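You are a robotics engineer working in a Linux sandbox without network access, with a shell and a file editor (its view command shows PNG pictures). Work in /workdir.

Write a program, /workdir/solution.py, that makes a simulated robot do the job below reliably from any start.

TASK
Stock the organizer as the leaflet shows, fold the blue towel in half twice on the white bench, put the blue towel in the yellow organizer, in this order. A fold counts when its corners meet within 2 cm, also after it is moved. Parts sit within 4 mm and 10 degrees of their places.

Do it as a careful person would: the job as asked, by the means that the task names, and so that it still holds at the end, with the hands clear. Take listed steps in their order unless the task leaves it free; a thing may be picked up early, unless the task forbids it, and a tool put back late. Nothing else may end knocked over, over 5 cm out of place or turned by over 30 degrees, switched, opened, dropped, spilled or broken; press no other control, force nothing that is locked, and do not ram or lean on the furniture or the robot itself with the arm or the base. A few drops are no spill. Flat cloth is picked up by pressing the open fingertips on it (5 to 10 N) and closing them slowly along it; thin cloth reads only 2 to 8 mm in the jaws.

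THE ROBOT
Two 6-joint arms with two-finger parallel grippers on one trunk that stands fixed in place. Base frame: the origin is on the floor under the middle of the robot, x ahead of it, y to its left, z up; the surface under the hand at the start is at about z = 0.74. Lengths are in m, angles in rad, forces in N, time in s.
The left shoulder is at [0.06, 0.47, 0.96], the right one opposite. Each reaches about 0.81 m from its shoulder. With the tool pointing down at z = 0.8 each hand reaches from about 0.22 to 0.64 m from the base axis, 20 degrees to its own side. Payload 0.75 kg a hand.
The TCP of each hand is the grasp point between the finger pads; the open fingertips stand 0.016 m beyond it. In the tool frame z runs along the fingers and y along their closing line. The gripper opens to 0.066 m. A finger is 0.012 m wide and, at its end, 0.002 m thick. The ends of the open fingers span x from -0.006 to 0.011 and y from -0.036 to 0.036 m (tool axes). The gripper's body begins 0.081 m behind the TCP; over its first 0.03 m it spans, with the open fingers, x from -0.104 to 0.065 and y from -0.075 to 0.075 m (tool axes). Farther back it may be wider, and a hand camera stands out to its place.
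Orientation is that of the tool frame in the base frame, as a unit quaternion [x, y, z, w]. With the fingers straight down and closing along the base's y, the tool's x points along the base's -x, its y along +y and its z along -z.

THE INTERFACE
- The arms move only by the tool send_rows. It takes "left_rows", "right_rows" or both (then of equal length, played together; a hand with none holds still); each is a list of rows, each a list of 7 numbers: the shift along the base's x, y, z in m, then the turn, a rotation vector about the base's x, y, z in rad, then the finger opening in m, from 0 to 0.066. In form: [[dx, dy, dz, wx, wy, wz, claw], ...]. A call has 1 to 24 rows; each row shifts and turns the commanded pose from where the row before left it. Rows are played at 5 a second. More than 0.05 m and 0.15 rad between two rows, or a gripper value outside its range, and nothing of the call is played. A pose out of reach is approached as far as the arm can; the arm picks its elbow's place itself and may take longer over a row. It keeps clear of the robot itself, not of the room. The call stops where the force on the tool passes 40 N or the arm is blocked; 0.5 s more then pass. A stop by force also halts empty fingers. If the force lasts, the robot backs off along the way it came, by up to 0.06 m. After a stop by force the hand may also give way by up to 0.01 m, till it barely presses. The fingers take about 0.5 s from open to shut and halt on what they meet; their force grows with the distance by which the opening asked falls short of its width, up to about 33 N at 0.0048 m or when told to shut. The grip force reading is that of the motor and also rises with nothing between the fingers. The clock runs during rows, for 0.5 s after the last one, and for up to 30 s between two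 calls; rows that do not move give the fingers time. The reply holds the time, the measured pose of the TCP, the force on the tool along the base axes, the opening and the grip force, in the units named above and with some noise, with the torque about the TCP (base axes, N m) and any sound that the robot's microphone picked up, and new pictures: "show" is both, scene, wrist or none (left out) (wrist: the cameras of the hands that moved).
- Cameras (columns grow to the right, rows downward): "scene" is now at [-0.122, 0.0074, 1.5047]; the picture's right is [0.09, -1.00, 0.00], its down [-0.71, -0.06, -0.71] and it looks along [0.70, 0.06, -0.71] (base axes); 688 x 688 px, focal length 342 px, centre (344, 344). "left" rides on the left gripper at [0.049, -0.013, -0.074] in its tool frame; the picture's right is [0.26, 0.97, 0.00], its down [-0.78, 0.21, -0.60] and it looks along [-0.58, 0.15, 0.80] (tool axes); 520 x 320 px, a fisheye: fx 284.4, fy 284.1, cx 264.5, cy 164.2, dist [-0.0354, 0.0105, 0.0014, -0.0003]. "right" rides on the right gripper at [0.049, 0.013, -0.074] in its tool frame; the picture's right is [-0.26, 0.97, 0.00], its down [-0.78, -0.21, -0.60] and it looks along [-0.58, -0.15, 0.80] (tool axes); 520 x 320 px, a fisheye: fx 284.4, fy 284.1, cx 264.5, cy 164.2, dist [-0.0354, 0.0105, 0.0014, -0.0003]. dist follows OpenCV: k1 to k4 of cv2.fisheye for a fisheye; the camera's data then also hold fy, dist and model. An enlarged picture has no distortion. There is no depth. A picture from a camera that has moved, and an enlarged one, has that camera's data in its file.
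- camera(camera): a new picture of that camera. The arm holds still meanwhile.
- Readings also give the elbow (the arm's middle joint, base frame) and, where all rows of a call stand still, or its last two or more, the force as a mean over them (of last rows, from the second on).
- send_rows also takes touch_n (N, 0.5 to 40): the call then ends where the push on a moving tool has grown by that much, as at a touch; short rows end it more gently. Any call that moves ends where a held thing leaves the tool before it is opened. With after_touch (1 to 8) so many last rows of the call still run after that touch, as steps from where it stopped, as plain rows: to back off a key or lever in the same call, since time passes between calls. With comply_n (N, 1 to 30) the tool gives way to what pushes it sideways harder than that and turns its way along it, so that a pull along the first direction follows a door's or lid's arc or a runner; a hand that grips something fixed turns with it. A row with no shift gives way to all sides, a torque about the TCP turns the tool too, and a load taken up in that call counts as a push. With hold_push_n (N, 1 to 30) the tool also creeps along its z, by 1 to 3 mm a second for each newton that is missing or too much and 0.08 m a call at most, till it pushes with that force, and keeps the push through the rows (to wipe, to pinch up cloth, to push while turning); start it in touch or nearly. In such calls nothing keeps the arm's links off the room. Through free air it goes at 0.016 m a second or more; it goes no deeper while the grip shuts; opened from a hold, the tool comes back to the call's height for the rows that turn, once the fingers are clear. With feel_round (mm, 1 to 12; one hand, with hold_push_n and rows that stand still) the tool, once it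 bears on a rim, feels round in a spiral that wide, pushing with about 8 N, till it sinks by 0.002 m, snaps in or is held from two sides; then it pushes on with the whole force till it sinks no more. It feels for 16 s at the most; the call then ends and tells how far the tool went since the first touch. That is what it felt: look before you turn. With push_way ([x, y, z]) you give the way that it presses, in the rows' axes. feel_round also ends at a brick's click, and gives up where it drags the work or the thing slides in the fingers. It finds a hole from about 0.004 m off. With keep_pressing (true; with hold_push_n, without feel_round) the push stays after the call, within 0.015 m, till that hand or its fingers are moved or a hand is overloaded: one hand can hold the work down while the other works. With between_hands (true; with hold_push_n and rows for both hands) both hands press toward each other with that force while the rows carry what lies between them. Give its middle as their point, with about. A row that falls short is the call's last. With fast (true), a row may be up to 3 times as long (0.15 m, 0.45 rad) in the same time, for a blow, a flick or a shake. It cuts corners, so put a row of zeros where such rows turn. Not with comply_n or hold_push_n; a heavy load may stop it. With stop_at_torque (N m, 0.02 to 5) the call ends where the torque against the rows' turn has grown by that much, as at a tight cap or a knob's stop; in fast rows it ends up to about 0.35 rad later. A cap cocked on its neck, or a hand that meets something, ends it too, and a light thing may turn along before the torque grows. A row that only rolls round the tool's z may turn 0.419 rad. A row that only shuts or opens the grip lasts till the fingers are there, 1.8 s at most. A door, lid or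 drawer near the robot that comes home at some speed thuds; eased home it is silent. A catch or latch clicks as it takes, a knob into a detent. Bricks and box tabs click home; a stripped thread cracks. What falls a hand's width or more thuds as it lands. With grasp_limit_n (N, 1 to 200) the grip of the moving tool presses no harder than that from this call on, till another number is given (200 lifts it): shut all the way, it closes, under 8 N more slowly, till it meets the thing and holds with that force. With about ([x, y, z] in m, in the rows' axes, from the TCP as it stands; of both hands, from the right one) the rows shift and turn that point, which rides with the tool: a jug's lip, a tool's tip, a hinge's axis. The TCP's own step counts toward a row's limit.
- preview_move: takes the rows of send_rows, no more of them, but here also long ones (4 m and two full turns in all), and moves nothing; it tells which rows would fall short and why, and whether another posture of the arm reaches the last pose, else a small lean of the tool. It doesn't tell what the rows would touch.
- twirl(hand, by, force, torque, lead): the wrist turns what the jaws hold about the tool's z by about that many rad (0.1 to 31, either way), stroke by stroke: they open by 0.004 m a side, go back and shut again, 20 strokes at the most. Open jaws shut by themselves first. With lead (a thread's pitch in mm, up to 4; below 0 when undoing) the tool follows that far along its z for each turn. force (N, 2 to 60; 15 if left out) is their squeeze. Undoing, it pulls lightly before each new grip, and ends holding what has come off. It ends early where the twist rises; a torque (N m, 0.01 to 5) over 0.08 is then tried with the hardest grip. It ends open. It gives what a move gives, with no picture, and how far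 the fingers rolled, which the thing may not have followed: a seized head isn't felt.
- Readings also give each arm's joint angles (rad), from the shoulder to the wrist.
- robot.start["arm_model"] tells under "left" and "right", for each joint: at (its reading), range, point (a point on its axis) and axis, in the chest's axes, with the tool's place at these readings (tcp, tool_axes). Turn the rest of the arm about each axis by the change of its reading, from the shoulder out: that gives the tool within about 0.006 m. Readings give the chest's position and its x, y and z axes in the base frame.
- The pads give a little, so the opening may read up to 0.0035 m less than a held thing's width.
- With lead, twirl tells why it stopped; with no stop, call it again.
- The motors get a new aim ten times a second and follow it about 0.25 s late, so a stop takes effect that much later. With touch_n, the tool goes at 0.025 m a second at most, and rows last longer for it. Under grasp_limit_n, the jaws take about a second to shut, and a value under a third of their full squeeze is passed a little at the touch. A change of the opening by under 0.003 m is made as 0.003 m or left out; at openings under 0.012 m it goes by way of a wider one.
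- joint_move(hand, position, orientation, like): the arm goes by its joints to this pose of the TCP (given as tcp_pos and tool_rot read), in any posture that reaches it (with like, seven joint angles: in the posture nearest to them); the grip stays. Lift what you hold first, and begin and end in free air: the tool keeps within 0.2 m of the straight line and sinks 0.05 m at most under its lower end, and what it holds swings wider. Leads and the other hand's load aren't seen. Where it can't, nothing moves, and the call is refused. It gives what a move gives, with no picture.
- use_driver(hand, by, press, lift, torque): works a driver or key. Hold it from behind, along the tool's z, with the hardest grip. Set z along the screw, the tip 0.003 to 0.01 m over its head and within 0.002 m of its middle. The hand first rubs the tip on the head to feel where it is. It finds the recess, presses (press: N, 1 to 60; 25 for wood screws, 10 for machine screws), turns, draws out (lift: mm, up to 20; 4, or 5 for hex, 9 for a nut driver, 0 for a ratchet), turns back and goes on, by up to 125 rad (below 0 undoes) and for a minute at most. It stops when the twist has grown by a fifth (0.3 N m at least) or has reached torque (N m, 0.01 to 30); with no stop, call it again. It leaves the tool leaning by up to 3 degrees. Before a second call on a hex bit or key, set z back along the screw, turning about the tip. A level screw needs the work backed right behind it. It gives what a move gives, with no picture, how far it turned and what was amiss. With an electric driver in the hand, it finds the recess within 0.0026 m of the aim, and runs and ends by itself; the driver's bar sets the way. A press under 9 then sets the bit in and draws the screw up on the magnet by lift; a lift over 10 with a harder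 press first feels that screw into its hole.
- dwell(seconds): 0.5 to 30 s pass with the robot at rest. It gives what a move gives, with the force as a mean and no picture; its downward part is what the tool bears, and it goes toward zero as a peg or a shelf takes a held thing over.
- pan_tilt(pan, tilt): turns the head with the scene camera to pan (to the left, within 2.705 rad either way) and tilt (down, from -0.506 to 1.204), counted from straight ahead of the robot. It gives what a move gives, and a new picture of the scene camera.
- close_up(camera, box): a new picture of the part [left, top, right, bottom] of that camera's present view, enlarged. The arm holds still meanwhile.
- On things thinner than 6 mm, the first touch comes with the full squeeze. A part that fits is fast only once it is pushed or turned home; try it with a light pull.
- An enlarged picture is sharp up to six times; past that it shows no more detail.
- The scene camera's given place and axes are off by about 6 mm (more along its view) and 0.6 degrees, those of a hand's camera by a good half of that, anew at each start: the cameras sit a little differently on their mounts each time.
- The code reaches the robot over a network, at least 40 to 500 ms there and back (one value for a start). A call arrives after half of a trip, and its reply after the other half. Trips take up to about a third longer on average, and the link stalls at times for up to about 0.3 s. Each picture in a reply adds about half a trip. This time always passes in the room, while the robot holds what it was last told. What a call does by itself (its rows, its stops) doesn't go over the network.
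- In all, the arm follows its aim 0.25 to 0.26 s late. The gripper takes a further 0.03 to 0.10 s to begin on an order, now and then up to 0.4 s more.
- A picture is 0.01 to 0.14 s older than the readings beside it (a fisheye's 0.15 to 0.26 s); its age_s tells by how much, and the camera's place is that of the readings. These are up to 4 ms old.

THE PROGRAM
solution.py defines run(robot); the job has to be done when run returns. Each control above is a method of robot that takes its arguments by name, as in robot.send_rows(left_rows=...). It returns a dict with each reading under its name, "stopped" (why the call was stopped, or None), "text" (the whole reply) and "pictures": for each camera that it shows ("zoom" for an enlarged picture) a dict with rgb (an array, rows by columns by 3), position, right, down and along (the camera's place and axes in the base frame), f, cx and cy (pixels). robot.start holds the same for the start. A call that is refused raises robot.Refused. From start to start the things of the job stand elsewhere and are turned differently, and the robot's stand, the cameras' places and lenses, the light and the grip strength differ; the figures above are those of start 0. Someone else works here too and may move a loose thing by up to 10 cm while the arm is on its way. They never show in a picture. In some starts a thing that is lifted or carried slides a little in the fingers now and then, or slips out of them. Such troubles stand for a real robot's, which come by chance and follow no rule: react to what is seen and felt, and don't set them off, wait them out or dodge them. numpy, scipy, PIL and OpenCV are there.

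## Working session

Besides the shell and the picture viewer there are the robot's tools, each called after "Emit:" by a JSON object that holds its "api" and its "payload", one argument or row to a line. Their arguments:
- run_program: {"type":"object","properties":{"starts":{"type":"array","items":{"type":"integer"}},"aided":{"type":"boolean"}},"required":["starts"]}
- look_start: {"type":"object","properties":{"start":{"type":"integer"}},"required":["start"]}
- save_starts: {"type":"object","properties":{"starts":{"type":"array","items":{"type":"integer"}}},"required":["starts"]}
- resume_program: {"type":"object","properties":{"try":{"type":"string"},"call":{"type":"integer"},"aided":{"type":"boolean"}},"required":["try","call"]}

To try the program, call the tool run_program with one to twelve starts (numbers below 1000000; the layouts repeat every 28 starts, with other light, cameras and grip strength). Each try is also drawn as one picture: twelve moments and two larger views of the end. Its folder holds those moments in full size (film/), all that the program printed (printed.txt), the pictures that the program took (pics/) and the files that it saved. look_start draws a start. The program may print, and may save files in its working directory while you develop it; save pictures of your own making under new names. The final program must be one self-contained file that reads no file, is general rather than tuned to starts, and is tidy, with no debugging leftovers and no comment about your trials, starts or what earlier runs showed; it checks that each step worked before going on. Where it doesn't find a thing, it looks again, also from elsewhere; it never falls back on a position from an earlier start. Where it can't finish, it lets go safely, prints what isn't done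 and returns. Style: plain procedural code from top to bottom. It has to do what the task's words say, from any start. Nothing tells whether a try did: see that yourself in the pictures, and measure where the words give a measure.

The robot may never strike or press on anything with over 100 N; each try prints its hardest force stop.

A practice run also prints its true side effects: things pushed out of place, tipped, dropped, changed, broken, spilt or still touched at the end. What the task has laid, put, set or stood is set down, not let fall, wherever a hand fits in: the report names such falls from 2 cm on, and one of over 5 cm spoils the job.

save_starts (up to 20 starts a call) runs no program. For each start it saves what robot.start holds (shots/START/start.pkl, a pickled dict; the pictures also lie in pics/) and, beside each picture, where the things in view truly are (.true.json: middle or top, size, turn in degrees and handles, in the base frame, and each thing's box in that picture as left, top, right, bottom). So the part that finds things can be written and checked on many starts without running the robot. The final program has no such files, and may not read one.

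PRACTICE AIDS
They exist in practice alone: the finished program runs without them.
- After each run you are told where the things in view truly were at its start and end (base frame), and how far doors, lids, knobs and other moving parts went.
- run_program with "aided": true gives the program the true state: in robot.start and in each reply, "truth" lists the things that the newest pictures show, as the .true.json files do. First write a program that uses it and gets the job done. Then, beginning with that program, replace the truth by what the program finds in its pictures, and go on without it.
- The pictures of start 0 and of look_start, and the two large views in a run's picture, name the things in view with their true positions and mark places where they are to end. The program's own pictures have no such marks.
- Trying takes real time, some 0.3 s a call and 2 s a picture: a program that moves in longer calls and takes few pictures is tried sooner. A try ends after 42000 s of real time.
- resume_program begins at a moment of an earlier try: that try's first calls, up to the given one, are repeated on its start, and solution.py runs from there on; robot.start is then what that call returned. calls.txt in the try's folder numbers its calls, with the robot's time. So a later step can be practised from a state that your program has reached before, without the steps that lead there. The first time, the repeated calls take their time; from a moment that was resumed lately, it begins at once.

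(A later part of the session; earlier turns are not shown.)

```bash
cd /workdir; cat dev/p6_fold.py dev/p7_main.py; cat dev/e28.py dev/t27.py
```

```text
# ---------------------------------------------------------------- folding the towel

# By the number of layers: how far from its sides the towel is pinched, and how far the hands part again as it hangs.
INSET, TAUT = {1: 0.016, 2: 0.02}, {1: 0.01, 2: 0.003}


def lies_as(outline, length, breadth):
    """The corners of the towel, if it lies flat, so long ahead and so broad across. Else None."""
    corners, missing, crooked = fit_sides(outline)
    log('   fit', length, breadth, corners is not None and (mm(side_lengths(corners)), mm(missing), mm(crooked), mm(corners[0])))
    flat = crooked < 0.008 and missing.max() < 0.016
    return corners if flat and np.abs(side_lengths(corners) - [breadth, length, breadth, length] - 0.003).max() < 0.0135 else None


def folded_once(robot):
    """The corners of the towel, if it lies folded in half with its ends meeting at the near side. Else None."""
    corners = lies_as(look_at_towel(robot), LONG / 2, SHORT)
    return corners if corners is not None and all(norm(spread_at(robot, corners, k)) < 0.015 for k in (0, 3)) else None


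def folded_twice(robot):
    """Whether the towel lies folded in four with its corners meeting at the near left. Halves that lie askew widen the near side."""
    corners = lies_as(look_at_towel(robot), SHORT / 2, LONG / 2)
    if corners is None:
        return False
    near, _, far, _ = side_lengths(corners)
    return norm(np.maximum(spread_at(robot, corners, 3), [near - far - 0.005, 0])) < 0.0175


def side_grip(hand, point, along, opening, lean=0):
    """A hand's pinch on this point near the towel's side. Or None."""
    for yaw in bearing(-SIDE[hand] * along) + SIDE[hand] * np.array([0, 0.15, 0.3]):
        pose = level_tips(hand, at(point, CLOTH + 0.001), yaw, lean, 0.95)
        if pose is not None:
            return {'pose': pose, 'yaw': yaw, 'lean': np.arcsin(pose[1][:2, 2] @ heading(yaw)), 'opening': opening, 'drift': (0, 0)}
    return None


def flat_half(outline):
    """The middles of the towel's long sides, if it is spread lengthwise and its near half lies flat. Else None."""
    corners = sorted(outline_corners(outline), key=lambda corner: corner['point'][0])
    for pair in ({'right': right, 'left': left} for right in corners for left in corners if left is not right):
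        inward = frame_of(pair)[1]
        within = LONG / 2 + 0.02 - (outline - pair['right']['point']) @ inward
        if (abs(turn_for(pair)) > 0.5 or abs(edge_length(pair) - SHORT + 0.002) > 0.012 or within.min() > 0.1 - LONG / 2
                or area_of(outline) < 0.78 * SHORT * LONG):
            continue
        half = outline[within > 0]
        found, missing, crooked = fit_sides(np.vstack([half, half + 2 * within[within > 0, None] * inward]))
        ends = [0, 3]
        log('   half', ends, mm(edge_length(pair)), crooked < 1 and (mm(missing[ends]), mm(crooked)), mm(np.ptp(within)))
        if crooked < 0.0075 and missing[ends].max() < 0.02:
            for hand, point in zip(('right', 'left'), found[ends]):
                side = outline[np.argmin(norm(outline - point - LONG / 2 * inward))]
                pair[hand] = {'point': point + (LONG / 2 + 0.002) * unit(side - point)}
            return pair
    return None


def middle_grips(pair, layers):
    """Both hands' pinches on the line between two points of the towel's sides, leaning apart as much as they need. Or None."""
    (along, ahead), best = frame_of(pair), (0.014, None)
    nearer = {'left': 0.001, 'right': 0.001 if layers == 1 else -0.003}
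    for leans in ([(0, 0)], [(0.25, 0.6), (0.25, 0.72), (0.35, 0.72)])[layers - 1]:
        grips = {hand: side_grip(hand, pair[hand]['point'] - SIDE[hand] * INSET[layers] * along - nearer[hand] * ahead, along, 0.05, lean)
                 for hand, lean in zip(('left', 'right'), leans)}
        gap = hands_gap(grips['left']['pose'], grips['right']['pose']) if all(grips.values()) else 0
        if best[0] < min(gap - 0.002, 0.018):
            best = (gap, grips)
    return best[1]


def fold_across(robot, pair, layers):
    """Lifts the towel by the line between the middles of its sides and lays both halves down with their ends toward the robot.
    Tells whether it did."""
    along, grips = frame_of(pair)[0], middle_grips(pair, layers)
    for hand, camera in hover(robot, grips).items():
        beyond = edge_in(camera, pair[hand]['point'], bearing(SIDE[hand] * along), CLOTH + 0.002 * (hand == 'right' and layers == 2))
        shift, (position, axes) = np.clip(beyond or 0, -0.006, 0.012) * SIDE[hand] * along, grips[hand]['pose']
        pair[hand]['point'], grips[hand]['pose'] = pair[hand]['point'] + shift, (position + at(shift, 0), axes)
    if layers == 2: log('  first', gathers(True))  #dev
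    if layers == 1:
        gather(robot, grips, 12)
        held = all(map(holds_cloth, ARM))
    else:
        held = gather_twofold(robot, 'left', grips['left'], 19) and gather_twofold(robot, 'right', grips['right'], 19)
    if not held:
        let_go(robot, [hand for hand in ARM if 'tip' in ARM[hand]], 0.05)
        return False
    if layers == 2: log('  gathered', gathers())  #dev
    log('   middle', layers, *[mm(tips(hand) - at(pair[hand]['point'], BENCH)) for hand in ARM], [round(float(ARM[hand]['lean']), 2) for hand in ARM], mm(span()), mm(edge_length(pair)), [ARM[hand]['width'] for hand in ARM])
    peek(robot, 'pinched%d' % layers, at_=at((pair['left']['point'] + pair['right']['point']) / 2, CLOTH), half=0.2)  #dev
    return lay_by_crease(robot, pair, (LONG if layers == 1 else SHORT) / 2 - 0.005, layers)


def lay_by_crease(robot, pair, hang, layers):
    """Lifts the towel, which the hands hold on the crease between two points, and lays it down with its ends toward the robot.
    Tells whether they held it to the end."""
    along, breadth = frame_of(pair)[0], edge_length(pair)
    width = breadth - 2 * INSET[layers] + TAUT[layers]
    beyond = hang + (0.03 if gap_in_front() else 0.14)
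    ends = {hand: tips(hand)[:2] + SIDE[hand] * along * (width - span()) / 2 for hand in ARM}
    if not (lead_cloth(robot, {hand: [[*ends[hand], BENCH + z, bearing(-SIDE[hand] * along)] for z in (0.04, hang + 0.015)] for hand in ARM}, 0.025)
            and lay_over_edge(robot, hang, width, fold_corner()[1] + breadth / 2, beyond, 0.45 * (layers - 1))):
        spread_towel(robot)
        return False
    log('LAID', layers, '-', spread4() if layers == 2 else mm(pair_gap()), true_gaps(), mm(span()), mm(width))
    peek(robot, 'landed%d' % layers, at_=at(TOWEL['middle'], CLOTH), half=0.2)
    open_along(robot, np.array([1, 0]))
    leave_cloth(robot, list(ARM))
    TOWEL['loose'] = np.pi if layers == 1 else 3 * np.pi / 4
    return True


def open_along(robot, way):
    """Opens both hands while they go on a little way, which leaves the cloth lying."""
    send(robot, {hand: [(share * at(0.012 * way, 0.004), DOWN) for share in (0, 0.2, 0.6, 1, 1)] for hand in ARM},
         {hand: [0.012, 0.035, 0.05, 0.06] for hand in ARM})


def curling(hand, point, inward, side, bite, roll, lean=0):
    """The grip on an edge: the finger on one side rests on the towel, the other comes up to it along the bench. Or None."""
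    yaw, opening = wrap(bearing(inward) - side * np.pi / 2), bite + 0.014
    pose = level_tips(hand, at(point + (bite - opening / 2) * inward, CLOTH + 0.001), yaw, lean, 0.95)
    return pose and {'pose': rolled(pose, yaw, side * roll), 'yaw': yaw, 'lean': np.arcsin(pose[1][:2, 2] @ heading(yaw)), 'opening': opening,
                     'drift': opening / 2 * inward}


def side_middles(corners):
    return {'right': {'point': corners[:2].mean(0)}, 'left': {'point': corners[2:].mean(0)}}


def fold_again(robot, corners):
    """Turns the folded towel so that its open side faces left, and folds it across. Tells whether it did."""
    axis = bearing(corners[3] + corners[2] - corners[0] - corners[1])
    for _ in range(4):
        if abs(axis) < 0.3 and middle_grips(side_middles(corners), 2) is not None:
            return fold_across(robot, side_middles(corners), 2)
        if not wheel(robot, corners.mean(0), axis, 0.1, fold_corner() + [SHORT / 2 - 0.03, LONG / 4 - 0.005], -axis - 0.03):
            break
        corners, TOWEL['loose'] = lies_as(look_at_towel(robot), SHORT, LONG / 2), np.pi / 2
        snap('turned'); log('  TURNED', true_gaps(), corners is not None)
        if corners is None:
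            break
        axis = bearing(corners[1] + corners[2] - corners[0] - corners[3])
    return False


def open_towel(robot, outline):
    """Does one thing toward laying the towel flat: pulls it into the free, drags it by a corner, or spreads it from two corners or from one point."""
    (score, pair), share = best_pair(outline), area_of(outline) / (SHORT * LONG)
    if share > 0.6 and score < 0.5 and TOWEL['pulls'] < 2 and pull_clear(robot, outline):
        snap('pull %.2f' % score)
        TOWEL['pulls'] += 1
        return
    TOWEL['tries'] += 1
    folded, hopeful = TOWEL['loose'] is not None, TOWEL['tries'] < 7
    enough = 0.2 if folded else max(0.28 * 0.75 ** len(TOWEL['drags']) * np.interp(share, [0.55, 0.8], [1, 0.4]), 0.1)
    drag = plan_drag(outline) if hopeful and score < enough and TOWEL['fresh'] and len(TOWEL['drags']) < 4 else None
    if drag is not None:
        snap('drag %.2f' % score, [(drag['corner']['point'], drag['end'])])
        return drag_towel(robot, drag)
    take, TOWEL['pulls'] = take_top_corner if folded else take_corner, 0
    if hopeful and score > enough:
        snap('pair %.2f' % score, [(pair['right']['point'], pair['left']['point'])])
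        if take(robot, 'right', pair['right'], turn_for(pair)) and not take(robot, 'left', corner_again(robot, pair['left']), turn_for(pair)):
            return smooth_out(robot, ['right'])
    else:
        snap('hang %.2f' % score)
        TOWEL['tries'] = 0
        take_anywhere(robot, outline, take)
    spread_towel(robot)


def fold_towel(robot):
    """Opens the towel and folds it twice, till the folds come out right. Tells whether they did."""
    failed = 0
    while TOWEL['steps'] < 70:
        TOWEL['steps'] += 1
        outline = look_at_towel(robot)
        log('LOOK', 'area %.2f' % (area_of(outline) / (SHORT * LONG)))
        pair = flat_half(outline)
        if pair is None or middle_grips(pair, 1) is None or failed > 1:
            failed = 0
            open_towel(robot, outline)
            continue
        snap('fold')
        if not fold_across(robot, pair, 1):
            failed += 1
            if failed == 1:
                pull_clear(robot, look_at_towel(robot))
            continue
        corners = folded_once(robot)
        TOWEL['tries'] = TOWEL['tries'] + 2 if corners is None else 0
        snap('F1'); log('FOLD1', true_gaps(), corners is not None)
        if corners is not None and fold_again(robot, corners):
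            good = folded_twice(robot)
            snap('F2'); log('FOLD2', spread4(), true_gaps(), good)
            if good:
                return True
    return False


# ---------------------------------------------------------------- putting the towel away

TRAY, HALF_TRAY = np.array([0.055, 0]), np.array([0.106, 0.123])


def tray_entry():
    """The heading over the tray's nearest free wall, and how far that wall is from the tray's middle."""
    walls = ((-np.pi / 2, HALF_TRAY[1]), (np.pi, HALF_TRAY[0]), (np.pi / 2, HALF_TRAY[1]))
    return min(((wrap(ORGANIZER['pose'][2] + way), half) for way, half in walls), key=lambda wall: abs(wall[0] + np.pi / 2))


def turn_to(robot, outline, front, goal, place):
    """Shoves the folded towel to a place, with the side that faces the heading front toward the heading goal.
    Returns its outline and that side's heading."""
    for _ in range(3):
        middle, _, _, angle = box_of(outline)
        front += wrap(4 * (angle - front)) / 4
        turn = wrap(goal - front)
        if abs(turn) < 0.22 and norm(place - middle) < 0.035:
            break
        if not any(shove(robot, middle, middle + share * (place - middle), turn) for share in (1, 0.7, 0.4, 0)):
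            shove(robot, middle, place, 0)
            turn = 0
        outline, front = look_at_towel(robot), front + turn
        log('  TURNED', true_gaps(), box_of(outline))
    return outline, front + wrap(4 * (box_of(outline)[3] - front)) / 4


def crease_grip(point, front, bite=0.02, roll=0.2):
    return curling('right', point, -heading(front), 1, bite, roll)


def take_crease(robot, outline, front, bite, roll):
    """Takes the folded towel by the very edge of the crease that faces this heading. Tells whether it holds it."""
    middle, way = box_of(outline)[0], heading(front)
    point = middle + ((outline - middle) @ way)[np.abs(cross(way, outline - middle)) < 0.01].max() * way
    grip = crease_grip(point, front, bite, roll)
    beyond = grip and edge_in(hover(robot, {'right': grip})['right'], point, front, CLOTH + 0.005)
    log('   crease', beyond, bite, roll)
    grip = None if beyond is None else crease_grip(point + beyond * way, front, bite, roll)
    return grip is not None and close_on_cloth(robot, {'right': grip}, 8, 0.006, GENTLY)


def draw_into_tray(robot, depth):
    """Draws the held towel, which is so deep, over the wall into the tray and lets go."""
    (entry, half), tray = tray_entry(), on_organizer(TRAY + [0.012, 0], 0)[:2]
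    peek(robot, 'T1', ['right'])
    end = min(depth / 2 - 0.02, half - 0.05)
    stations = ((-half - 0.027, 0.8), (-0.05, 0.8), (end, 0.78), (end, FLOOR + 0.014))
    lead_cloth(robot, {'right': [[*tips('right')[:2], 0.785, ARM['right']['yaw']]]
                       + [[*(tray + along * heading(entry)), z, entry + np.pi / 2] for along, z in stations]}, 0.012)
    peek(robot, 'T3', ['right'])
    let_go(robot, ['right'], 0.036)
    TOWEL.update(middle=tray, loose=entry + 3 * np.pi / 4)


def beyond_tray(outline):
    """How far the outline reaches over the tray's walls."""
    return (np.abs(in_organizer(outline) - TRAY) - HALF_TRAY).max()


def put_towel_in(robot):
    """Puts the folded towel, whose last crease faces ahead, in the tray. Tells whether it lies within the walls."""
    front, outline = 0, look_at_towel(robot)
    for bite, roll in ((0.02, 0.2), (0.024, 0.12), (0.028, 0.06), (0.028, 0.02)) * 2:
        (entry, half), tray, middle = tray_entry(), on_organizer(TRAY, 0)[:2], box_of(outline)[0]
        if beyond_tray(outline) < 0.018:
            return True
        if beyond_tray(middle[None]) < -0.03:
            shove(robot, middle, tray, 0, FLOOR + 0.002)
        else:
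            if organizer_gap(outline).min() > -0.02:
                place = tray - (half + 0.125) * heading(entry)
                while crease_grip(place + 0.11 * heading(entry) + [0.02, 0.02], entry) is None and place[0] > 0.4:
                    place = place - [0.01, 0]
                outline, front = turn_to(robot, outline, front, entry, place)
                snap('staged')
                TOWEL['loose'] = front + 3 * np.pi / 4
            front += wrap(4 * (box_of(outline)[3] - front)) / 4
            if take_crease(robot, outline, front, bite, roll):
                draw_into_tray(robot, np.ptp(outline @ heading(front)))
        outline = look_at_towel(robot)
        snap('T', mid=(0.52, -0.15)); log('PUT', true_gaps(), box_of(outline), mm(beyond_tray(outline)))
    return beyond_tray(outline) < 0.018


def folded_in_tray(robot):
    """Whether the towel's corners still meet."""
    outline = look_at_towel(robot)
    corners = fit_sides(outline)[0]
    if corners is None or not 0.85 < 4 * area_of(outline) / (SHORT * LONG) < 1.2:
        return False
    return norm(spread_at(robot, corners, np.argmax(corners @ heading(TOWEL['loose'])), FLOOR + 0.002)) < 0.0175


# ---------------------------------------------------------------- the job

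def get_ready(robot):
    """Calibrates, learns the bench's colour and finds its edges. Returns the right hand's views of it."""
    cameras = calibrate(robot)
    follow(robot, {hand: line(hand, tcp(hand), (tcp(hand)[0] + 0.1 * UP, tool(0)), 0.045) for hand in ARM})
    follow(robot, {hand: line(hand, tcp(hand), parked(hand), 0.045) for hand in ARM})
    WHITE.update(scene=white_of(SCENE['bench']), left=white_of(cameras['left']), right=white_of(cameras['right']))
    find_bench([read_view(camera, 'scene') for camera in SCENE['bench']])
    fingers = cv2.dilate(ARM['right']['fingers'].astype(np.uint8), np.ones((5, 5)))
    return [read_view(camera, 'right', fingers) for camera in cameras['right']]


def map_obstacles(robot):
    """Notes where the organizer stands now, and what the hands have to keep clear of while they handle the towel."""
    find_organizer_again(robot, ORGANIZER['pose'][:2])
    TOP['towel'] = False
    TOP['heights'] = widened(height_map(), 0.012)


def stow_towel(robot):
    """Folds the towel and puts it in the tray, and once more if it comes apart on the way. Tells whether it lies there folded."""
    map_obstacles(robot)
    while fold_towel(robot):
        map_obstacles(robot)
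        inside = put_towel_in(robot)
        good = inside and folded_in_tray(robot)
        log('IN', inside, good, spread4())
        if good:
            return True
    return False


def let_go_safely(robot):
    """Lowers what the hands hold till it is borne, opens them and raises them."""
    set_towel_down(robot)
    for hand, arm in ARM.items():
        if arm['grip'] == 0 and arm['width'] > 0.0008:
            position, axes = tcp(hand)
            move(robot, hand, at(position, min(position[2], WALL + TIP)), axes, 0.02, touch_n=12)
        if arm['grip'] < OPEN:
            hold_still(robot, hand, [min(arm['width'] + 0.015, OPEN)] * 2)
        if tcp(hand)[0][2] < BENCH + 0.15:
            lift(robot, hand, 0.1, 0.02)
    for nipple in in_state('held'):
        nipple['state'] = 'lost'


def persevere(robot, step, *arguments):
    """Carries out a step, and after a trouble lets go and begins it anew. Returns its result, or None."""
    for _ in range(3):
        try:
            return step(robot, *arguments)
        except (GiveUp, robot.Refused, ValueError, IndexError) as trouble:
            print(f'Trouble in {step.__name__}: {trouble}')
            log('TROUBLE', __import__('traceback').format_exc())
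            let_go_safely(robot)
    return None


def last_look(robot):
    """Takes the hands clear and sees whether the nipples still stand in their holes."""
    check_nipples(robot, look_over_bench(robot))


def run(robot):
    note(robot.start)
    stowed, in_place, way_back = False, True, []
    hand_views = persevere(robot, get_ready)
    if hand_views is not None:
        persevere(robot, stock_organizer, hand_views)
    if 'pose' in ORGANIZER:
        log('STOCKED', len(in_state('seated'))); log_truth()
        persevere(robot, make_room, way_back)
        stowed = persevere(robot, stow_towel)
        in_place = persevere(robot, slide_back, way_back)
        persevere(robot, last_look)
    undone = [f'the {nipple["name"]} is not in its hole' for nipple in NIPPLES if nipple['state'] != 'seated']
    undone += ['the towel does not lie folded in the organizer'] * (not stowed)
    undone += ['the organizer is not back in its place'] * (not in_place)
    print('Not done: ' + '; '.join(undone) + '.' if undone else 'Done.')

SPAN = 1250
def run(robot):
    begin(robot); LIMIT[0] = TRUTH['time'] + SPAN
    try:
        make_room(robot, [])
        for n in NIPPLES: n.update(state='seated', middle=seat_of(n), axis=UP)
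        TOP['towel'] = False; TOP['heights'] = widened(height_map(), 0.012)
        while fold_towel(robot):
            if LIMIT[0] - TRUTH['time'] < 60: LIMIT[0] = TRUTH['time'] + 60
            ok = put_towel_in(robot); log('IN', ok, ok and folded_in_tray(robot), spread4())
            if LIMIT[0] - TRUTH['time'] < 250: break
    except GiveUp as e: log('GIVEUP', e)
    look_away(robot)

def rect(x0, y0, x1, y1, turn=0):
    P = np.array([(x0, y0), (x1, y0), (x1, y1), (x0, y1)]); P = P.mean(0) + (P - P.mean(0)) @ rot_z(turn)[:2, :2].T
    return np.vstack([np.linspace(a, b, int(norm(a - b) / 0.002), endpoint=False) for a, b in zip(P, np.roll(P, -1, 0))])
def run(robot):
    global look_at_towel, corner_in, shove, wheel, edge_in
    resumed(robot, '066_start0/top00.pkl'); D = pickle.load(open('/workdir/runs/066_start0/top00.pkl', 'rb'))
    for h in ARM: ARM[h]['camera'] = mounted(hand_view(robot, h), tcp(h))
    E = float(os.environ['E']); TOP['edges'] = TOP['edges'].copy(); TOP['edges'][0] = E; LEAFLET['pose'] = LEAFLET['pose'] + [max(E - 0.255, 0), 0, 0]
    for n in NIPPLES: n.update(state='seated', middle=seat_of(n), axis=UP)
    TOP['towel'] = False; TOP['heights'] = widened(height_map(), 0.012); global pair_gap; pair_gap = lambda: 0; PAR.update(open1=0.05,open2=0.058,push1=13,push2=20)
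    b, l = np.roll([SHORT, LONG], int(os.environ['S'])); x, y = fold_corner(); S = {'now': rect(x, y, x + l, y + b)}
    def look_at_towel(robot):
        stand_aside(robot); TOWEL['camera'] = D['cam']; return S['now']
    _shove, _wheel = shove, wheel
    def shove(robot, point, end, turn, level=CLOTH):
        ok = _shove(robot, point, end, turn, level)
        if ok: S['now'] = end + (S['now'] - point) @ rot_z(turn)[:2, :2].T
        return ok
    def wheel(robot, middle, axis, half, place, turn):
        ok = _wheel(robot, middle, axis, half, place, turn); log('WHEEL', ok)
        if ok: S['now'] = place + (S['now'] - middle) @ rot_z(turn)[:2, :2].T
        return ok
    def after(name, now):
        f = globals()[name]
        def g(*a, **k): log('==', name); r = f(*a, **k); S['now'] = now(); return r
        globals()[name] = g
    _fa = fold_across; global_ = globals()
    def fa(robot, pair, layers):
        length = LONG if layers == 1 else SHORT; log('== fold', layers); r = _fa(robot, pair, layers); m = TOWEL['middle']; w = edge_length(pair)
        S['now'] = rect(m[0] - length / 4, m[1] - w / 2, m[0] + length / 4, m[1] + w / 2); return r
    global_['fold_across'] = fa
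    after('draw_into_tray', lambda: rect(0.48, -0.31, 0.65, -0.16))
    corner_in = lambda cam, corner, w=0: corner['point'] + 0.002
    edge_in = lambda *a: -0.003
    _sa = spread_at; global_['spread_at'] = lambda *a: np.minimum(_sa(*a), 0.002)
    keep = look_at_towel(robot)
    def poly(P): P = np.array(P); return np.vstack([np.linspace(a, b, int(norm(a - b) / 0.002), endpoint=False) for a, b in zip(P, np.roll(P, -1, 0))])
    _te = take_end
    def te(robot, hand, way, *a):
        p = tips('left' if hand == 'right' else 'right')[:2]; s = SIDE[hand]; S['diag'] = abs(way[0]) < 0.01
        S['now'] = poly([(p[0], p[1]), (p[0], p[1] + 0.42), (p[0] - 0.22, p[1] + 0.2)] if not S['diag'] else [p + (0, 0.21 * s), p + (-0.07 * s, 0.12 * s), p, p + (0.07 * s, 0.12 * s)])
        r = _te(robot, hand, way, *a); log('== end', hand, r, mm(tips('left') if 'tip' in ARM['left'] else 0), mm(tips('right') if 'tip' in ARM['right'] else 0)); return r
    global_['take_end'] = te
    _ht = hang_taut
    def ht(robot, widest, twists):
        r = _ht(robot, widest, twists)
        if not S.get('diag'): lead_cloth(robot, {'left': [[*(tips('right') + [0, 0.28, 0]), ARM['left']['yaw']]]})
        return r
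    global_['hang_taut'] = ht
    _ls = laid_size
    def ls(robot):
        S['now'] = rect(x, y, x + LONG - 0.03, y + SHORT); r = _ls(robot); log('== size', r); return r
    global_['laid_size'] = ls
    log('== pair'); open_towel(robot, keep); look_at_towel(robot)
    blob = poly([(0.45,0.2),(0.55,0.22),(0.6,0.33),(0.5,0.3),(0.42,0.36)]); S['now'] = blob; TOWEL['fresh'] = True; log('== drag'); open_towel(robot, blob); look_at_towel(robot); TOWEL['tries'] = 9; S['now'] = keep
    log('== hang'); open_towel(robot, keep); look_at_towel(robot); S['now'] = keep
    log('== pull'); S['now'] = rect(x - 0.06, y - 0.03, x + l - 0.06, y + b - 0.03); log(pull_clear(robot, S['now'])); S['now'] = rect(x, y, x + SHORT, y + LONG); S['now'] = keep
    log('FOLDED', fold_towel(robot)); log('PUT', put_towel_in(robot)); log('STILL', folded_in_tray(robot)); log('UNDO'); open_towel(robot, S['now'])
_fo = follow
def follow(robot, paths, grip=None, **o):
    if len(paths) == 2:
        n = max(map(len, paths.values())); P = [p + p[-1:] * (n - len(p)) for p in (paths['left'], paths['right'])]; g = list(map(hands_gap, *P))
        if min(g) < 0.022: log('      PATHGAP', mm(min(g)), mm(paths['left'][-1][0]), mm(paths['right'][-1][0]))
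    return _fo(robot, paths, grip, **o)
```

```bash
cd /workdir; cat dev/le.py; python3 dev/le.py 123 124 2>&1 | tail -130; cat dev/sum.sh; cat dev/b.sh; nproc; free -g
```

```text
import sys,glob,pickle,re,os
os.chdir('/tmp'); exec(open('/workdir/solution.py').read())
rows=[]
for r in sys.argv[1:]:
  for d in sorted(glob.glob(f'/workdir/runs/{r}_start*')):
    T=[l.split() for l in open(d+'/log.txt') if ' TOP ' in l]
    for i,w in enumerate(T):
        if w[3]!='laid': continue
        D=pickle.load(open(d+'/top%02d.pkl'%int(w[2]),'rb')); TOP.update(D['top']); o=towel_outline(D['cam'])
        C=sorted([c for c in outline_corners(o) if c['point'][0]<o[:,0].max()-0.14],key=lambda c:-c['quality'])[:2]
        if len(C)<2: e=sk=q=0
        else:
            v=C[0]['point']-C[1]['point']; e=norm(v); sk=np.arctan(v[0]/v[1]); q=C[1]['quality']
        true=[int(1e3*norm(D['tc'][:,:2]-c['point']).min()) for c in C]
        nxt=[x[3]+(x[4][:4] if x[3] in('laid','pair') else '') for x in T[i+1:i+5]]
        tf=next((int(x[0])-int(w[0]) for x in T[i+1:] if x[3]=='fold'),-1)
        if nxt[:1]!=['fold'] and nxt[:2]!=['pull','fold'] and int(w[4])>185: rows.append((int(1e3*e)*(q>0.3),f"{r[-1]}s{d.split('start')[-1]}.{w[2]}",'b'+w[4],'q%.2f sk%+.2f'%(q,sk),true,' '.join(nxt),tf))
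for r in sorted(rows): print(*r)
0 3s11.29 b288 q0.29 sk-0.13 [1, 2] pair0.54 laid295 fold F1 71
0 3s11.6 b295 q0.27 sk-0.32 [0, 1] pull pair0.73 laid294 fold 102
0 3s13.14 b224 q0.12 sk-0.31 [2, 87] end end laid210 end 388
0 3s13.20 b216 q0.00 sk+0.00 [4] end hang end end 179
0 3s15.10 b332 q0.10 sk+0.03 [0, 18] pair0.19 laid334 end laid296 121
0 3s20.2 b266 q0.25 sk-0.27 [3, 34] end laid330 pair0.30 laid336 157
0 3s20.4 b330 q0.20 sk+0.04 [3, 5] pair0.30 laid336 end laid303 112
0 3s21.12 b198 q0.09 sk-0.40 [1, 80] end end laid302 fold 117
0 3s21.6 b289 q0.21 sk+0.06 [16, 13] hang end end laid278 278
0 3s24.19 b286 q0.10 sk-0.17 [2, 2] pair0.33 laid263 end laid297 160
0 3s6.20 b293 q0.10 sk+0.14 [37, 6] pull hang end end -1
0 3s6.28 b229 q0.00 sk+0.00 [2] end end end end -1
0 4s12.32 b296 q0.14 sk+0.01 [2, 20] pair0.32 laid294 fold F1 63
0 4s15.2 b310 q0.22 sk-0.36 [1, 40] end laid289 fold F1 53
0 4s2.33 b246 q0.11 sk-0.43 [2, 18] end end end -1
0 4s20.2 b235 q0.00 sk+0.00 [7] end laid229 end laid284 -1
0 4s20.27 b190 q0.10 sk-0.48 [1, 59] end end hang end -1
0 4s24.24 b210 q0.25 sk-0.55 [2, 15] end end end hang -1
0 4s4.4 b341 q0.17 sk+0.28 [1, 12] pair0.23 laid330 end laid294 135
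0 4s7.18 b338 q0.21 sk-0.18 [0, 12] end laid302 pair0.92 laid294 158
0 4s7.29 b333 q0.14 sk-0.04 [1, 12] end laid295 fold 52
0 4s7.9 b292 q0.28 sk-0.34 [1, 1] end laid286 pair0.73 end 451
89 3s13.2 b204 q0.61 sk+0.45 [2, 1] end laid296 hang end 212
104 3s6.15 b292 q0.33 sk-0.13 [29, 114] pull hang end end -1
160 3s26.4 b211 q0.55 sk-0.10 [3, 3] end end laid295 fold 108
162 3s26.2 b209 q0.32 sk-0.51 [1, 4] end laid211 end end 174
187 4s7.15 b199 q0.47 sk-0.45 [2, 75] end end laid338 end 258
192 3s21.38 b205 q0.55 sk-0.51 [9, 91] end end laid296 fold 111
204 3s20.27 b206 q0.89 sk-0.19 [1, 70] end end laid131 end -1
204 3s6.37 b216 q0.71 sk-0.38 [6, 45] end end -1
210 4s20.4 b229 q0.43 sk-0.13 [55, 1] end laid284 end end -1
217 4s26.12 b195 q0.49 sk-0.51 [1, 68] end end end end 234
227 3s15.8 b238 q0.76 sk-0.02 [51, 1] end laid332 pair0.19 laid334 160
230 4s20.9 b241 q0.96 sk-0.17 [53, 0] hang end end end -1
233 4s25.21 b235 q0.84 sk-0.01 [53, 2] end end end end -1
234 4s20.25 b238 q0.48 sk-0.07 [50, 3] end laid190 end end -1
235 3s21.2 b253 q0.63 sk-0.20 [40, 28] end end end laid289 424
248 4s6.26 b293 q0.53 sk-0.11 [5, 44] hang end end end -1
253 3s15.6 b247 q0.73 sk-0.11 [31, 8] pair0.68 laid238 end laid332 217
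269 4s0.23 b208 q0.57 sk-0.50 [6, 0] end end laid298 fold 118
280 3s4.15 b294 q0.41 sk-0.14 [0, 4] pair0.54 laid295 fold F1 76
281 3s24.21 b263 q0.49 sk+0.44 [3, 101] end laid297 fold F1 79
282 3s13.4 b296 q0.59 sk-0.16 [1, 22] hang end end laid293 137
282 4s20.6 b284 q0.84 sk-0.12 [46, 1] end end laid241 hang -1
284 4s15.35 b197 q0.89 sk-0.54 [1, 1] end end hang -1
285 3s1.38 b237 q0.76 sk-0.41 [1, 3] pull pair0.96 laid293 fold 85
286 4s12.18 b272 q0.85 sk-0.38 [3, 4] end end hang end 445
289 3s24.15 b294 q0.81 sk-0.24 [2, 3] end end end laid286 272
290 3s13.17 b210 q0.91 sk-0.52 [2, 4] end end laid216 end 287
290 3s8.13 b298 q0.69 sk-0.20 [1, 3] pair0.83 laid292 fold F1 75
291 3s9.4 b277 q0.93 sk+0.09 [4, 1] pull pair0.88 laid293 pull 111
291 4s4.16 b229 q0.67 sk-0.45 [1, 7] end end end laid293 236
291 4s4.20 b293 q0.60 sk-0.14 [1, 8] pair0.74 laid292 fold F1 81
291 4s7.11 b286 q0.79 sk-0.17 [0, 0] pair0.73 end end laid199 410
292 3s24.31 b295 q1.00 sk-0.28 [2, 3] pair0.95 end end end 261
294 4s7.20 b302 q0.93 sk+0.24 [1, 1] pair0.92 laid294 fold F1 66
295 3s4.5 b294 q0.73 sk+0.18 [2, 3] pair0.86 laid293 fold F1 77
320 3s4.3 b329 q0.59 sk-0.02 [1, 5] end laid294 pair0.86 laid293 144
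321 3s24.5 b331 q0.77 sk-0.03 [14, 3] end laid293 fold F1 61
324 3s1.34 b327 q0.92 sk-0.07 [2, 4] end end end laid237 252
324 3s21.10 b278 q0.39 sk-0.45 [3, 52] end laid198 end end 166
326 4s4.6 b330 q0.62 sk+0.02 [2, 8] end laid294 fold F1 72
327 4s12.30 b331 q0.86 sk+0.08 [1, 1] end laid296 pair0.32 laid294 105
328 3s15.12 b334 q0.77 sk-0.02 [1, 4] end laid296 fold F1 57
329 3s9.2 b336 q0.92 sk-0.16 [2, 6] end laid277 pull pair0.88 184
330 3s11.2 b296 q0.92 sk-0.33 [2, 1] end end end laid295 213
331 3s15.2 b343 q0.93 sk-0.26 [1, 1] end end end laid247 322
331 3s20.6 b336 q0.84 sk+0.00 [1, 4] end laid303 fold F1 55
331 3s24.3 b335 q0.97 sk+0.17 [3, 2] pair0.75 laid331 end laid293 122
331 4s0.2 b342 q0.97 sk+0.21 [3, 3] end end end end 357
331 4s2.23 b286 q0.90 sk-0.35 [2, 2] end end end end -1
332 3s11.23 b332 q0.95 sk-0.12 [0, 1] end laid293 fold F1 94
332 3s11.37 b334 q0.94 sk-0.09 [0, 0] end -1
332 3s8.25 b333 q0.97 sk-0.09 [2, 3] end laid291 fold F1 85
332 4s25.34 b334 q0.90 sk+0.01 [3, 1] end -1
332 4s26.17 b335 q0.95 sk+0.02 [2, 1] end laid294 fold F1 56
332 4s26.2 b334 q0.98 sk+0.11 [1, 1] end laid293 fold F1 55
334 4s3.14 b331 q0.99 sk-0.05 [1, 0] end laid298 fold F1 50
335 3s26.25 b328 q0.94 sk-0.06 [1, 1] end laid294 fold F1 88
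#!/bin/bash
for d in $(ls -d /workdir/runs/$1_start* | sort -V); do echo "== ${d##*start}"; grep -E " TOP |FOLD|IN |GIVEUP|LAID|  seed " $d/log.txt | awk '{ if ($2=="TOP") {if ($4!="end" && $4!="F1" && $4!="F2" && $4!="turned" && $4!="T") printf "%s:%s%s@%s ", $3,$4,($4 ~ /pair|hang|pull|drag/ ? $5 : ""),$1} else if ($2=="FOLD1") printf "[F1 %s] ", $NF; else if ($2=="FOLD2") printf "[F2 %s %s] ", $4, $NF; else if ($2=="LAID") printf "L%s%s/%s ", $3,$4,($3==2?$6:$5); else if ($2=="seed") printf "seed%s ", $NF; else printf "[%s %s %s %s] ", $2,$3,$4,$6 } END {print ""}'; done
#!/bin/bash
# b.sh expfile... : build solution.py from the parts + dev helpers + experiment
cd /workdir; cat dev/p[0-8]_*.py dev/x_*.py > solution.py; for f in "$@"; do cat dev/$f >> solution.py; done
2
               total        used        free      shared  buff/cache   available
Mem:               3           0           3           0           0           3
Swap:              0           0           0
```

```bash
cd /workdir; grep -n "def bench_margin" -A8 dev/p2_see.py dev/p3_stock.py | head -30; grep -n "def leaflet_gap" -A8 dev/p*.py; grep -n "def stand_aside" -A28 dev/p*.py; grep -n "def snap" -A22 dev/x_*.py; cat dev/dg.py
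```

```text
dev/p2_see.py:157:def bench_margin(points):
dev/p2_see.py-158-    return (points[..., :2] @ TOP['inward'].T - TOP['edges']).min(-1)
dev/p2_see.py-159-
dev/p2_see.py-160-
dev/p2_see.py-161-def organizer_pattern(local):
dev/p2_see.py-162-    holes = np.min([norm(local - nipple['place']) - nipple['hole'] for nipple in NIPPLES], axis=0)
dev/p2_see.py-163-    outside = (np.abs(local) - HALF_ORGANIZER).max(-1)
dev/p2_see.py-164-    return np.select([holes < 0, outside < 0, outside < 0.024], [-3.0, 1.0, -1.5], 0.0).astype(np.float32)
dev/p2_see.py-165-
dev/p2_see.py:47:def leaflet_gap(points):
dev/p2_see.py-48-    behind, aside = at_leaflet(points)
dev/p2_see.py-49-    return np.maximum(-behind, aside - 0.21)
dev/p2_see.py-50-
dev/p2_see.py-51-
dev/p2_see.py-52-def ground(points):
dev/p2_see.py-53-    """The height of what a thing would rest on at these points."""
dev/p2_see.py-54-    return np.where(organizer_gap(points) > 0, BENCH, np.where(in_organizer(points)[..., 0] < -0.055, BLOCK, FLOOR))
dev/p2_see.py-55-
dev/p4_slide.py:31:def stand_aside(robot):
dev/p4_slide.py-32-    """Takes the empty hands out of the scene camera's view of the bench's middle."""
dev/p4_slide.py-33-    for attempt in range(4):
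dev/p4_slide.py-34-        hands, paths = [hand for hand in ARM if norm(tcp(hand)[0] - ASIDE[hand][0]) > 0.04 and 'tip' not in ARM[hand]], {}
dev/p4_slide.py-35-        if not hands:
dev/p4_slide.py-36-            return
dev/p4_slide.py-37-        if attempt > 1:
dev/p4_slide.py-38-            part_arms(robot)
dev/p4_slide.py-39-        for hand in hands:
dev/p4_slide.py-40-            position, axes = tcp(hand)
dev/p4_slide.py-41-            clear = position + max(0.92 - position[2], 0) * (UP - 0.5 * axes[:, 2] * [1, 1, 0]), axes
dev/p4_slide.py-42-            paths[hand] = line(hand, (position, axes), clear, 0.048) + line(hand, clear, ASIDE[hand], 0.048)
dev/p4_slide.py-43-        follow(robot, paths)
dev/p4_slide.py-44-
dev/p4_slide.py-45-
dev/p4_slide.py-46-def organizer_weight():
dev/p4_slide.py-47-    """The organizer's centre of mass, in its own axes."""
dev/p4_slide.py-48-    seated = in_state('seated')
dev/p4_slide.py-49-    masses = np.array([0.5] + [140 * nipple['radius'] * nipple['length'] for nipple in seated])
dev/p4_slide.py-50-    return masses @ ([(-0.035, 0)] + [nipple['place'] for nipple in seated]) / masses.sum()
dev/p4_slide.py-51-
dev/p4_slide.py-52-
dev/p4_slide.py-53-def possible_pushes():
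dev/p4_slide.py-54-    """Pushes with the open fingertips on each side of the organizer. Yields their poses and the organizer's along them."""
dev/p4_slide.py-55-    weight, gone = organizer_weight(), np.arange(0, 0.42, 0.003)
dev/p4_slide.py-56-    for side in np.arange(4) * np.pi / 2:
dev/p4_slide.py-57-        normal, across = heading(side), heading(side + np.pi / 2)
dev/p4_slide.py-58-        half = HALF_ORGANIZER @ np.abs(across) - 0.042
dev/p4_slide.py-59-        for place in np.r_[np.linspace(-half, half, 9), weight @ across + np.array([-0.012, 0, 0.012])]:
dev/x_towel.py:16:def snap(tag,arrows=(),mid=(0.52,0.2),half=0.33):
dev/x_towel.py-17-    cam=TOWEL['camera']; g=level_grid(mid,half,0.001,0.743); im=sample(cam,g)[::-1,::-1,::-1].copy()
dev/x_towel.py-18-    px=lambda q:(int((mid[1]+half-q[1])*1e3),int((mid[0]+half-q[0])*1e3)); T=TRUTH.get('blue towel')
dev/x_towel.py-19-    for k,p in enumerate(tc() if T else []):
dev/x_towel.py-20-        u=px(on_level(cam['pos'],unit(p-cam['pos']),0.743))
dev/x_towel.py-21-        cv2.circle(im,u,3,(0,0,255),1); cv2.putText(im,'%d:%d'%(k,round((p[2]-0.74)*1e3)),(u[0]+5,u[1]),0,0.7,(0,0,255),2)
dev/x_towel.py-22-    for a,b in arrows: cv2.arrowedLine(im,px(a),px(b),(0,160,0),2,tipLength=0.08)
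dev/x_towel.py-23-    cv2.putText(im,'s%d.%d %s'%(start_no(),SHOT[0],tag),(5,36),0,1.2,(0,100,0),3)
dev/x_towel.py-24-    cv2.imwrite('top%02d.png'%SHOT[0],im); dump(cam,tag,'top%02d.pkl'%SHOT[0]); SHOT[0]+=1
dev/x_towel.py-25-    log('TOP',SHOT[0]-1,tag,T and T['lies_open'],T and mm(tc()))
dev/x_towel.py-26-def dump(cam,tag,fn=None,**more):
dev/x_towel.py-27-    if fn is None: fn='w%03d_%s.pkl'%(KEPT[0],tag); KEPT[0]+=1
dev/x_towel.py-28-    T=TRUTH.get('blue towel')
dev/x_towel.py-29-    pickle.dump(dict(more,arm={h:{k:v for k,v in ARM[h].items() if k in ('tip','yaw','lean','pitch','inner','grip','slack')} for h in ARM},cam=cam,tag=tag,truth=T,tc=T and tc(),top={k:v for k,v in TOP.items() if k not in ("towel","heights")},org=dict(ORGANIZER),leaf=dict(LEAFLET),pose={h:tcp(h) for h in ARM},tips={h:tips(h) for h in ARM if 'tip' in ARM[h]}),open(fn,'wb'))
dev/x_towel.py-30-def wide(robot, tag, z=0.9):
dev/x_towel.py-31-    cam = scene_zoom(robot, at(fold_corner() + [0.07, 0.16], z), 0.25); dump(cam, tag); log('  ', tag, mm(tc()) if 'blue towel' in TRUTH else '', [ARM[h]['width'] for h in ARM], true_gaps())
import sys,glob,re,pickle,os
for f in sorted(glob.glob('/workdir/dev/p[1-6]_*.py')): exec(open(f).read())
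ims=[]
for d in sorted(glob.glob(f'/workdir/runs/{sys.argv[1]}_start*'),key=lambda s:int(s.split('start')[-1])):
    L=[l.split() for l in open(d+'/log.txt')]; T=[(int(w[0]),int(w[2]),w[3],w[4]) for w in L if len(w)>4 and w[1]=='TOP']
    for i,(t,k,tag,v) in enumerate(T[:-1]):
        if tag!='end' or T[i-1][2]!='end' or T[i+1][2]!='laid': continue
        D=pickle.load(open(f'{d}/top{k:02d}.pkl','rb')); h=list(D['tips'])[0]
        if D['tips'][h][2]>0.85: continue
        E=pickle.load(open(f'{d}/top{k+1:02d}.pkl','rb')); TOP.update(D['top']); o=towel_outline(E['cam']); tp=E['tips']; y=(tp['left'][1]+tp['right'][1])/2; m=o[np.abs(o[:,1]-y)<0.03,0]
        cam=D['cam']; mid=D['tips'][h][:2]+[-0.11,0.13]; half=0.17
        im=sample(cam,level_grid(mid,half,0.001,0.743))[::-1,::-1,::-1][:340,:340].copy(); im=np.clip(im*1.25,0,255).astype(np.uint8)
        for n,q in enumerate(D['tc']):
            u=on_level(cam['pos'],unit(q-cam['pos']),0.743); u=(int((mid[1]+half-u[1])*1e3),int((mid[0]+half-u[0])*1e3))
            cv2.circle(im,u,3,(0,0,255),1); cv2.putText(im,'%d'%n,(u[0]+4,u[1]+14),0,0.6,(0,0,255),2)
        nx=[x[2] for x in T[i+2:i+5] if x[2]!='pull'][:1]; a=D['arm']['right']
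        cv2.putText(im,f"{d.split('start')[-1]}.{k} {'nip' if a['inner'] else 'pinch'} y{a['yaw']:.1f}",(2,20),0,0.65,(0,90,0),2)
        cv2.putText(im,f"{T[i+1][3]}x{1e3*np.ptp(m):.0f} {'OK' if nx==['fold'] else ''}",(2,330),0,0.7,(0,90,0),2); ims.append((nx!=['fold'],cv2.resize(im,(280,280),interpolation=cv2.INTER_AREA)))
ims=[i for _,i in sorted(ims,key=lambda x:x[0])]
c=7; ims+=[ims[0]*0]*(-len(ims)%c)
cv2.imwrite('/workdir/view/a.png',np.vstack([np.hstack(ims[i:i+c]) for i in range(0,len(ims),c)]))
```

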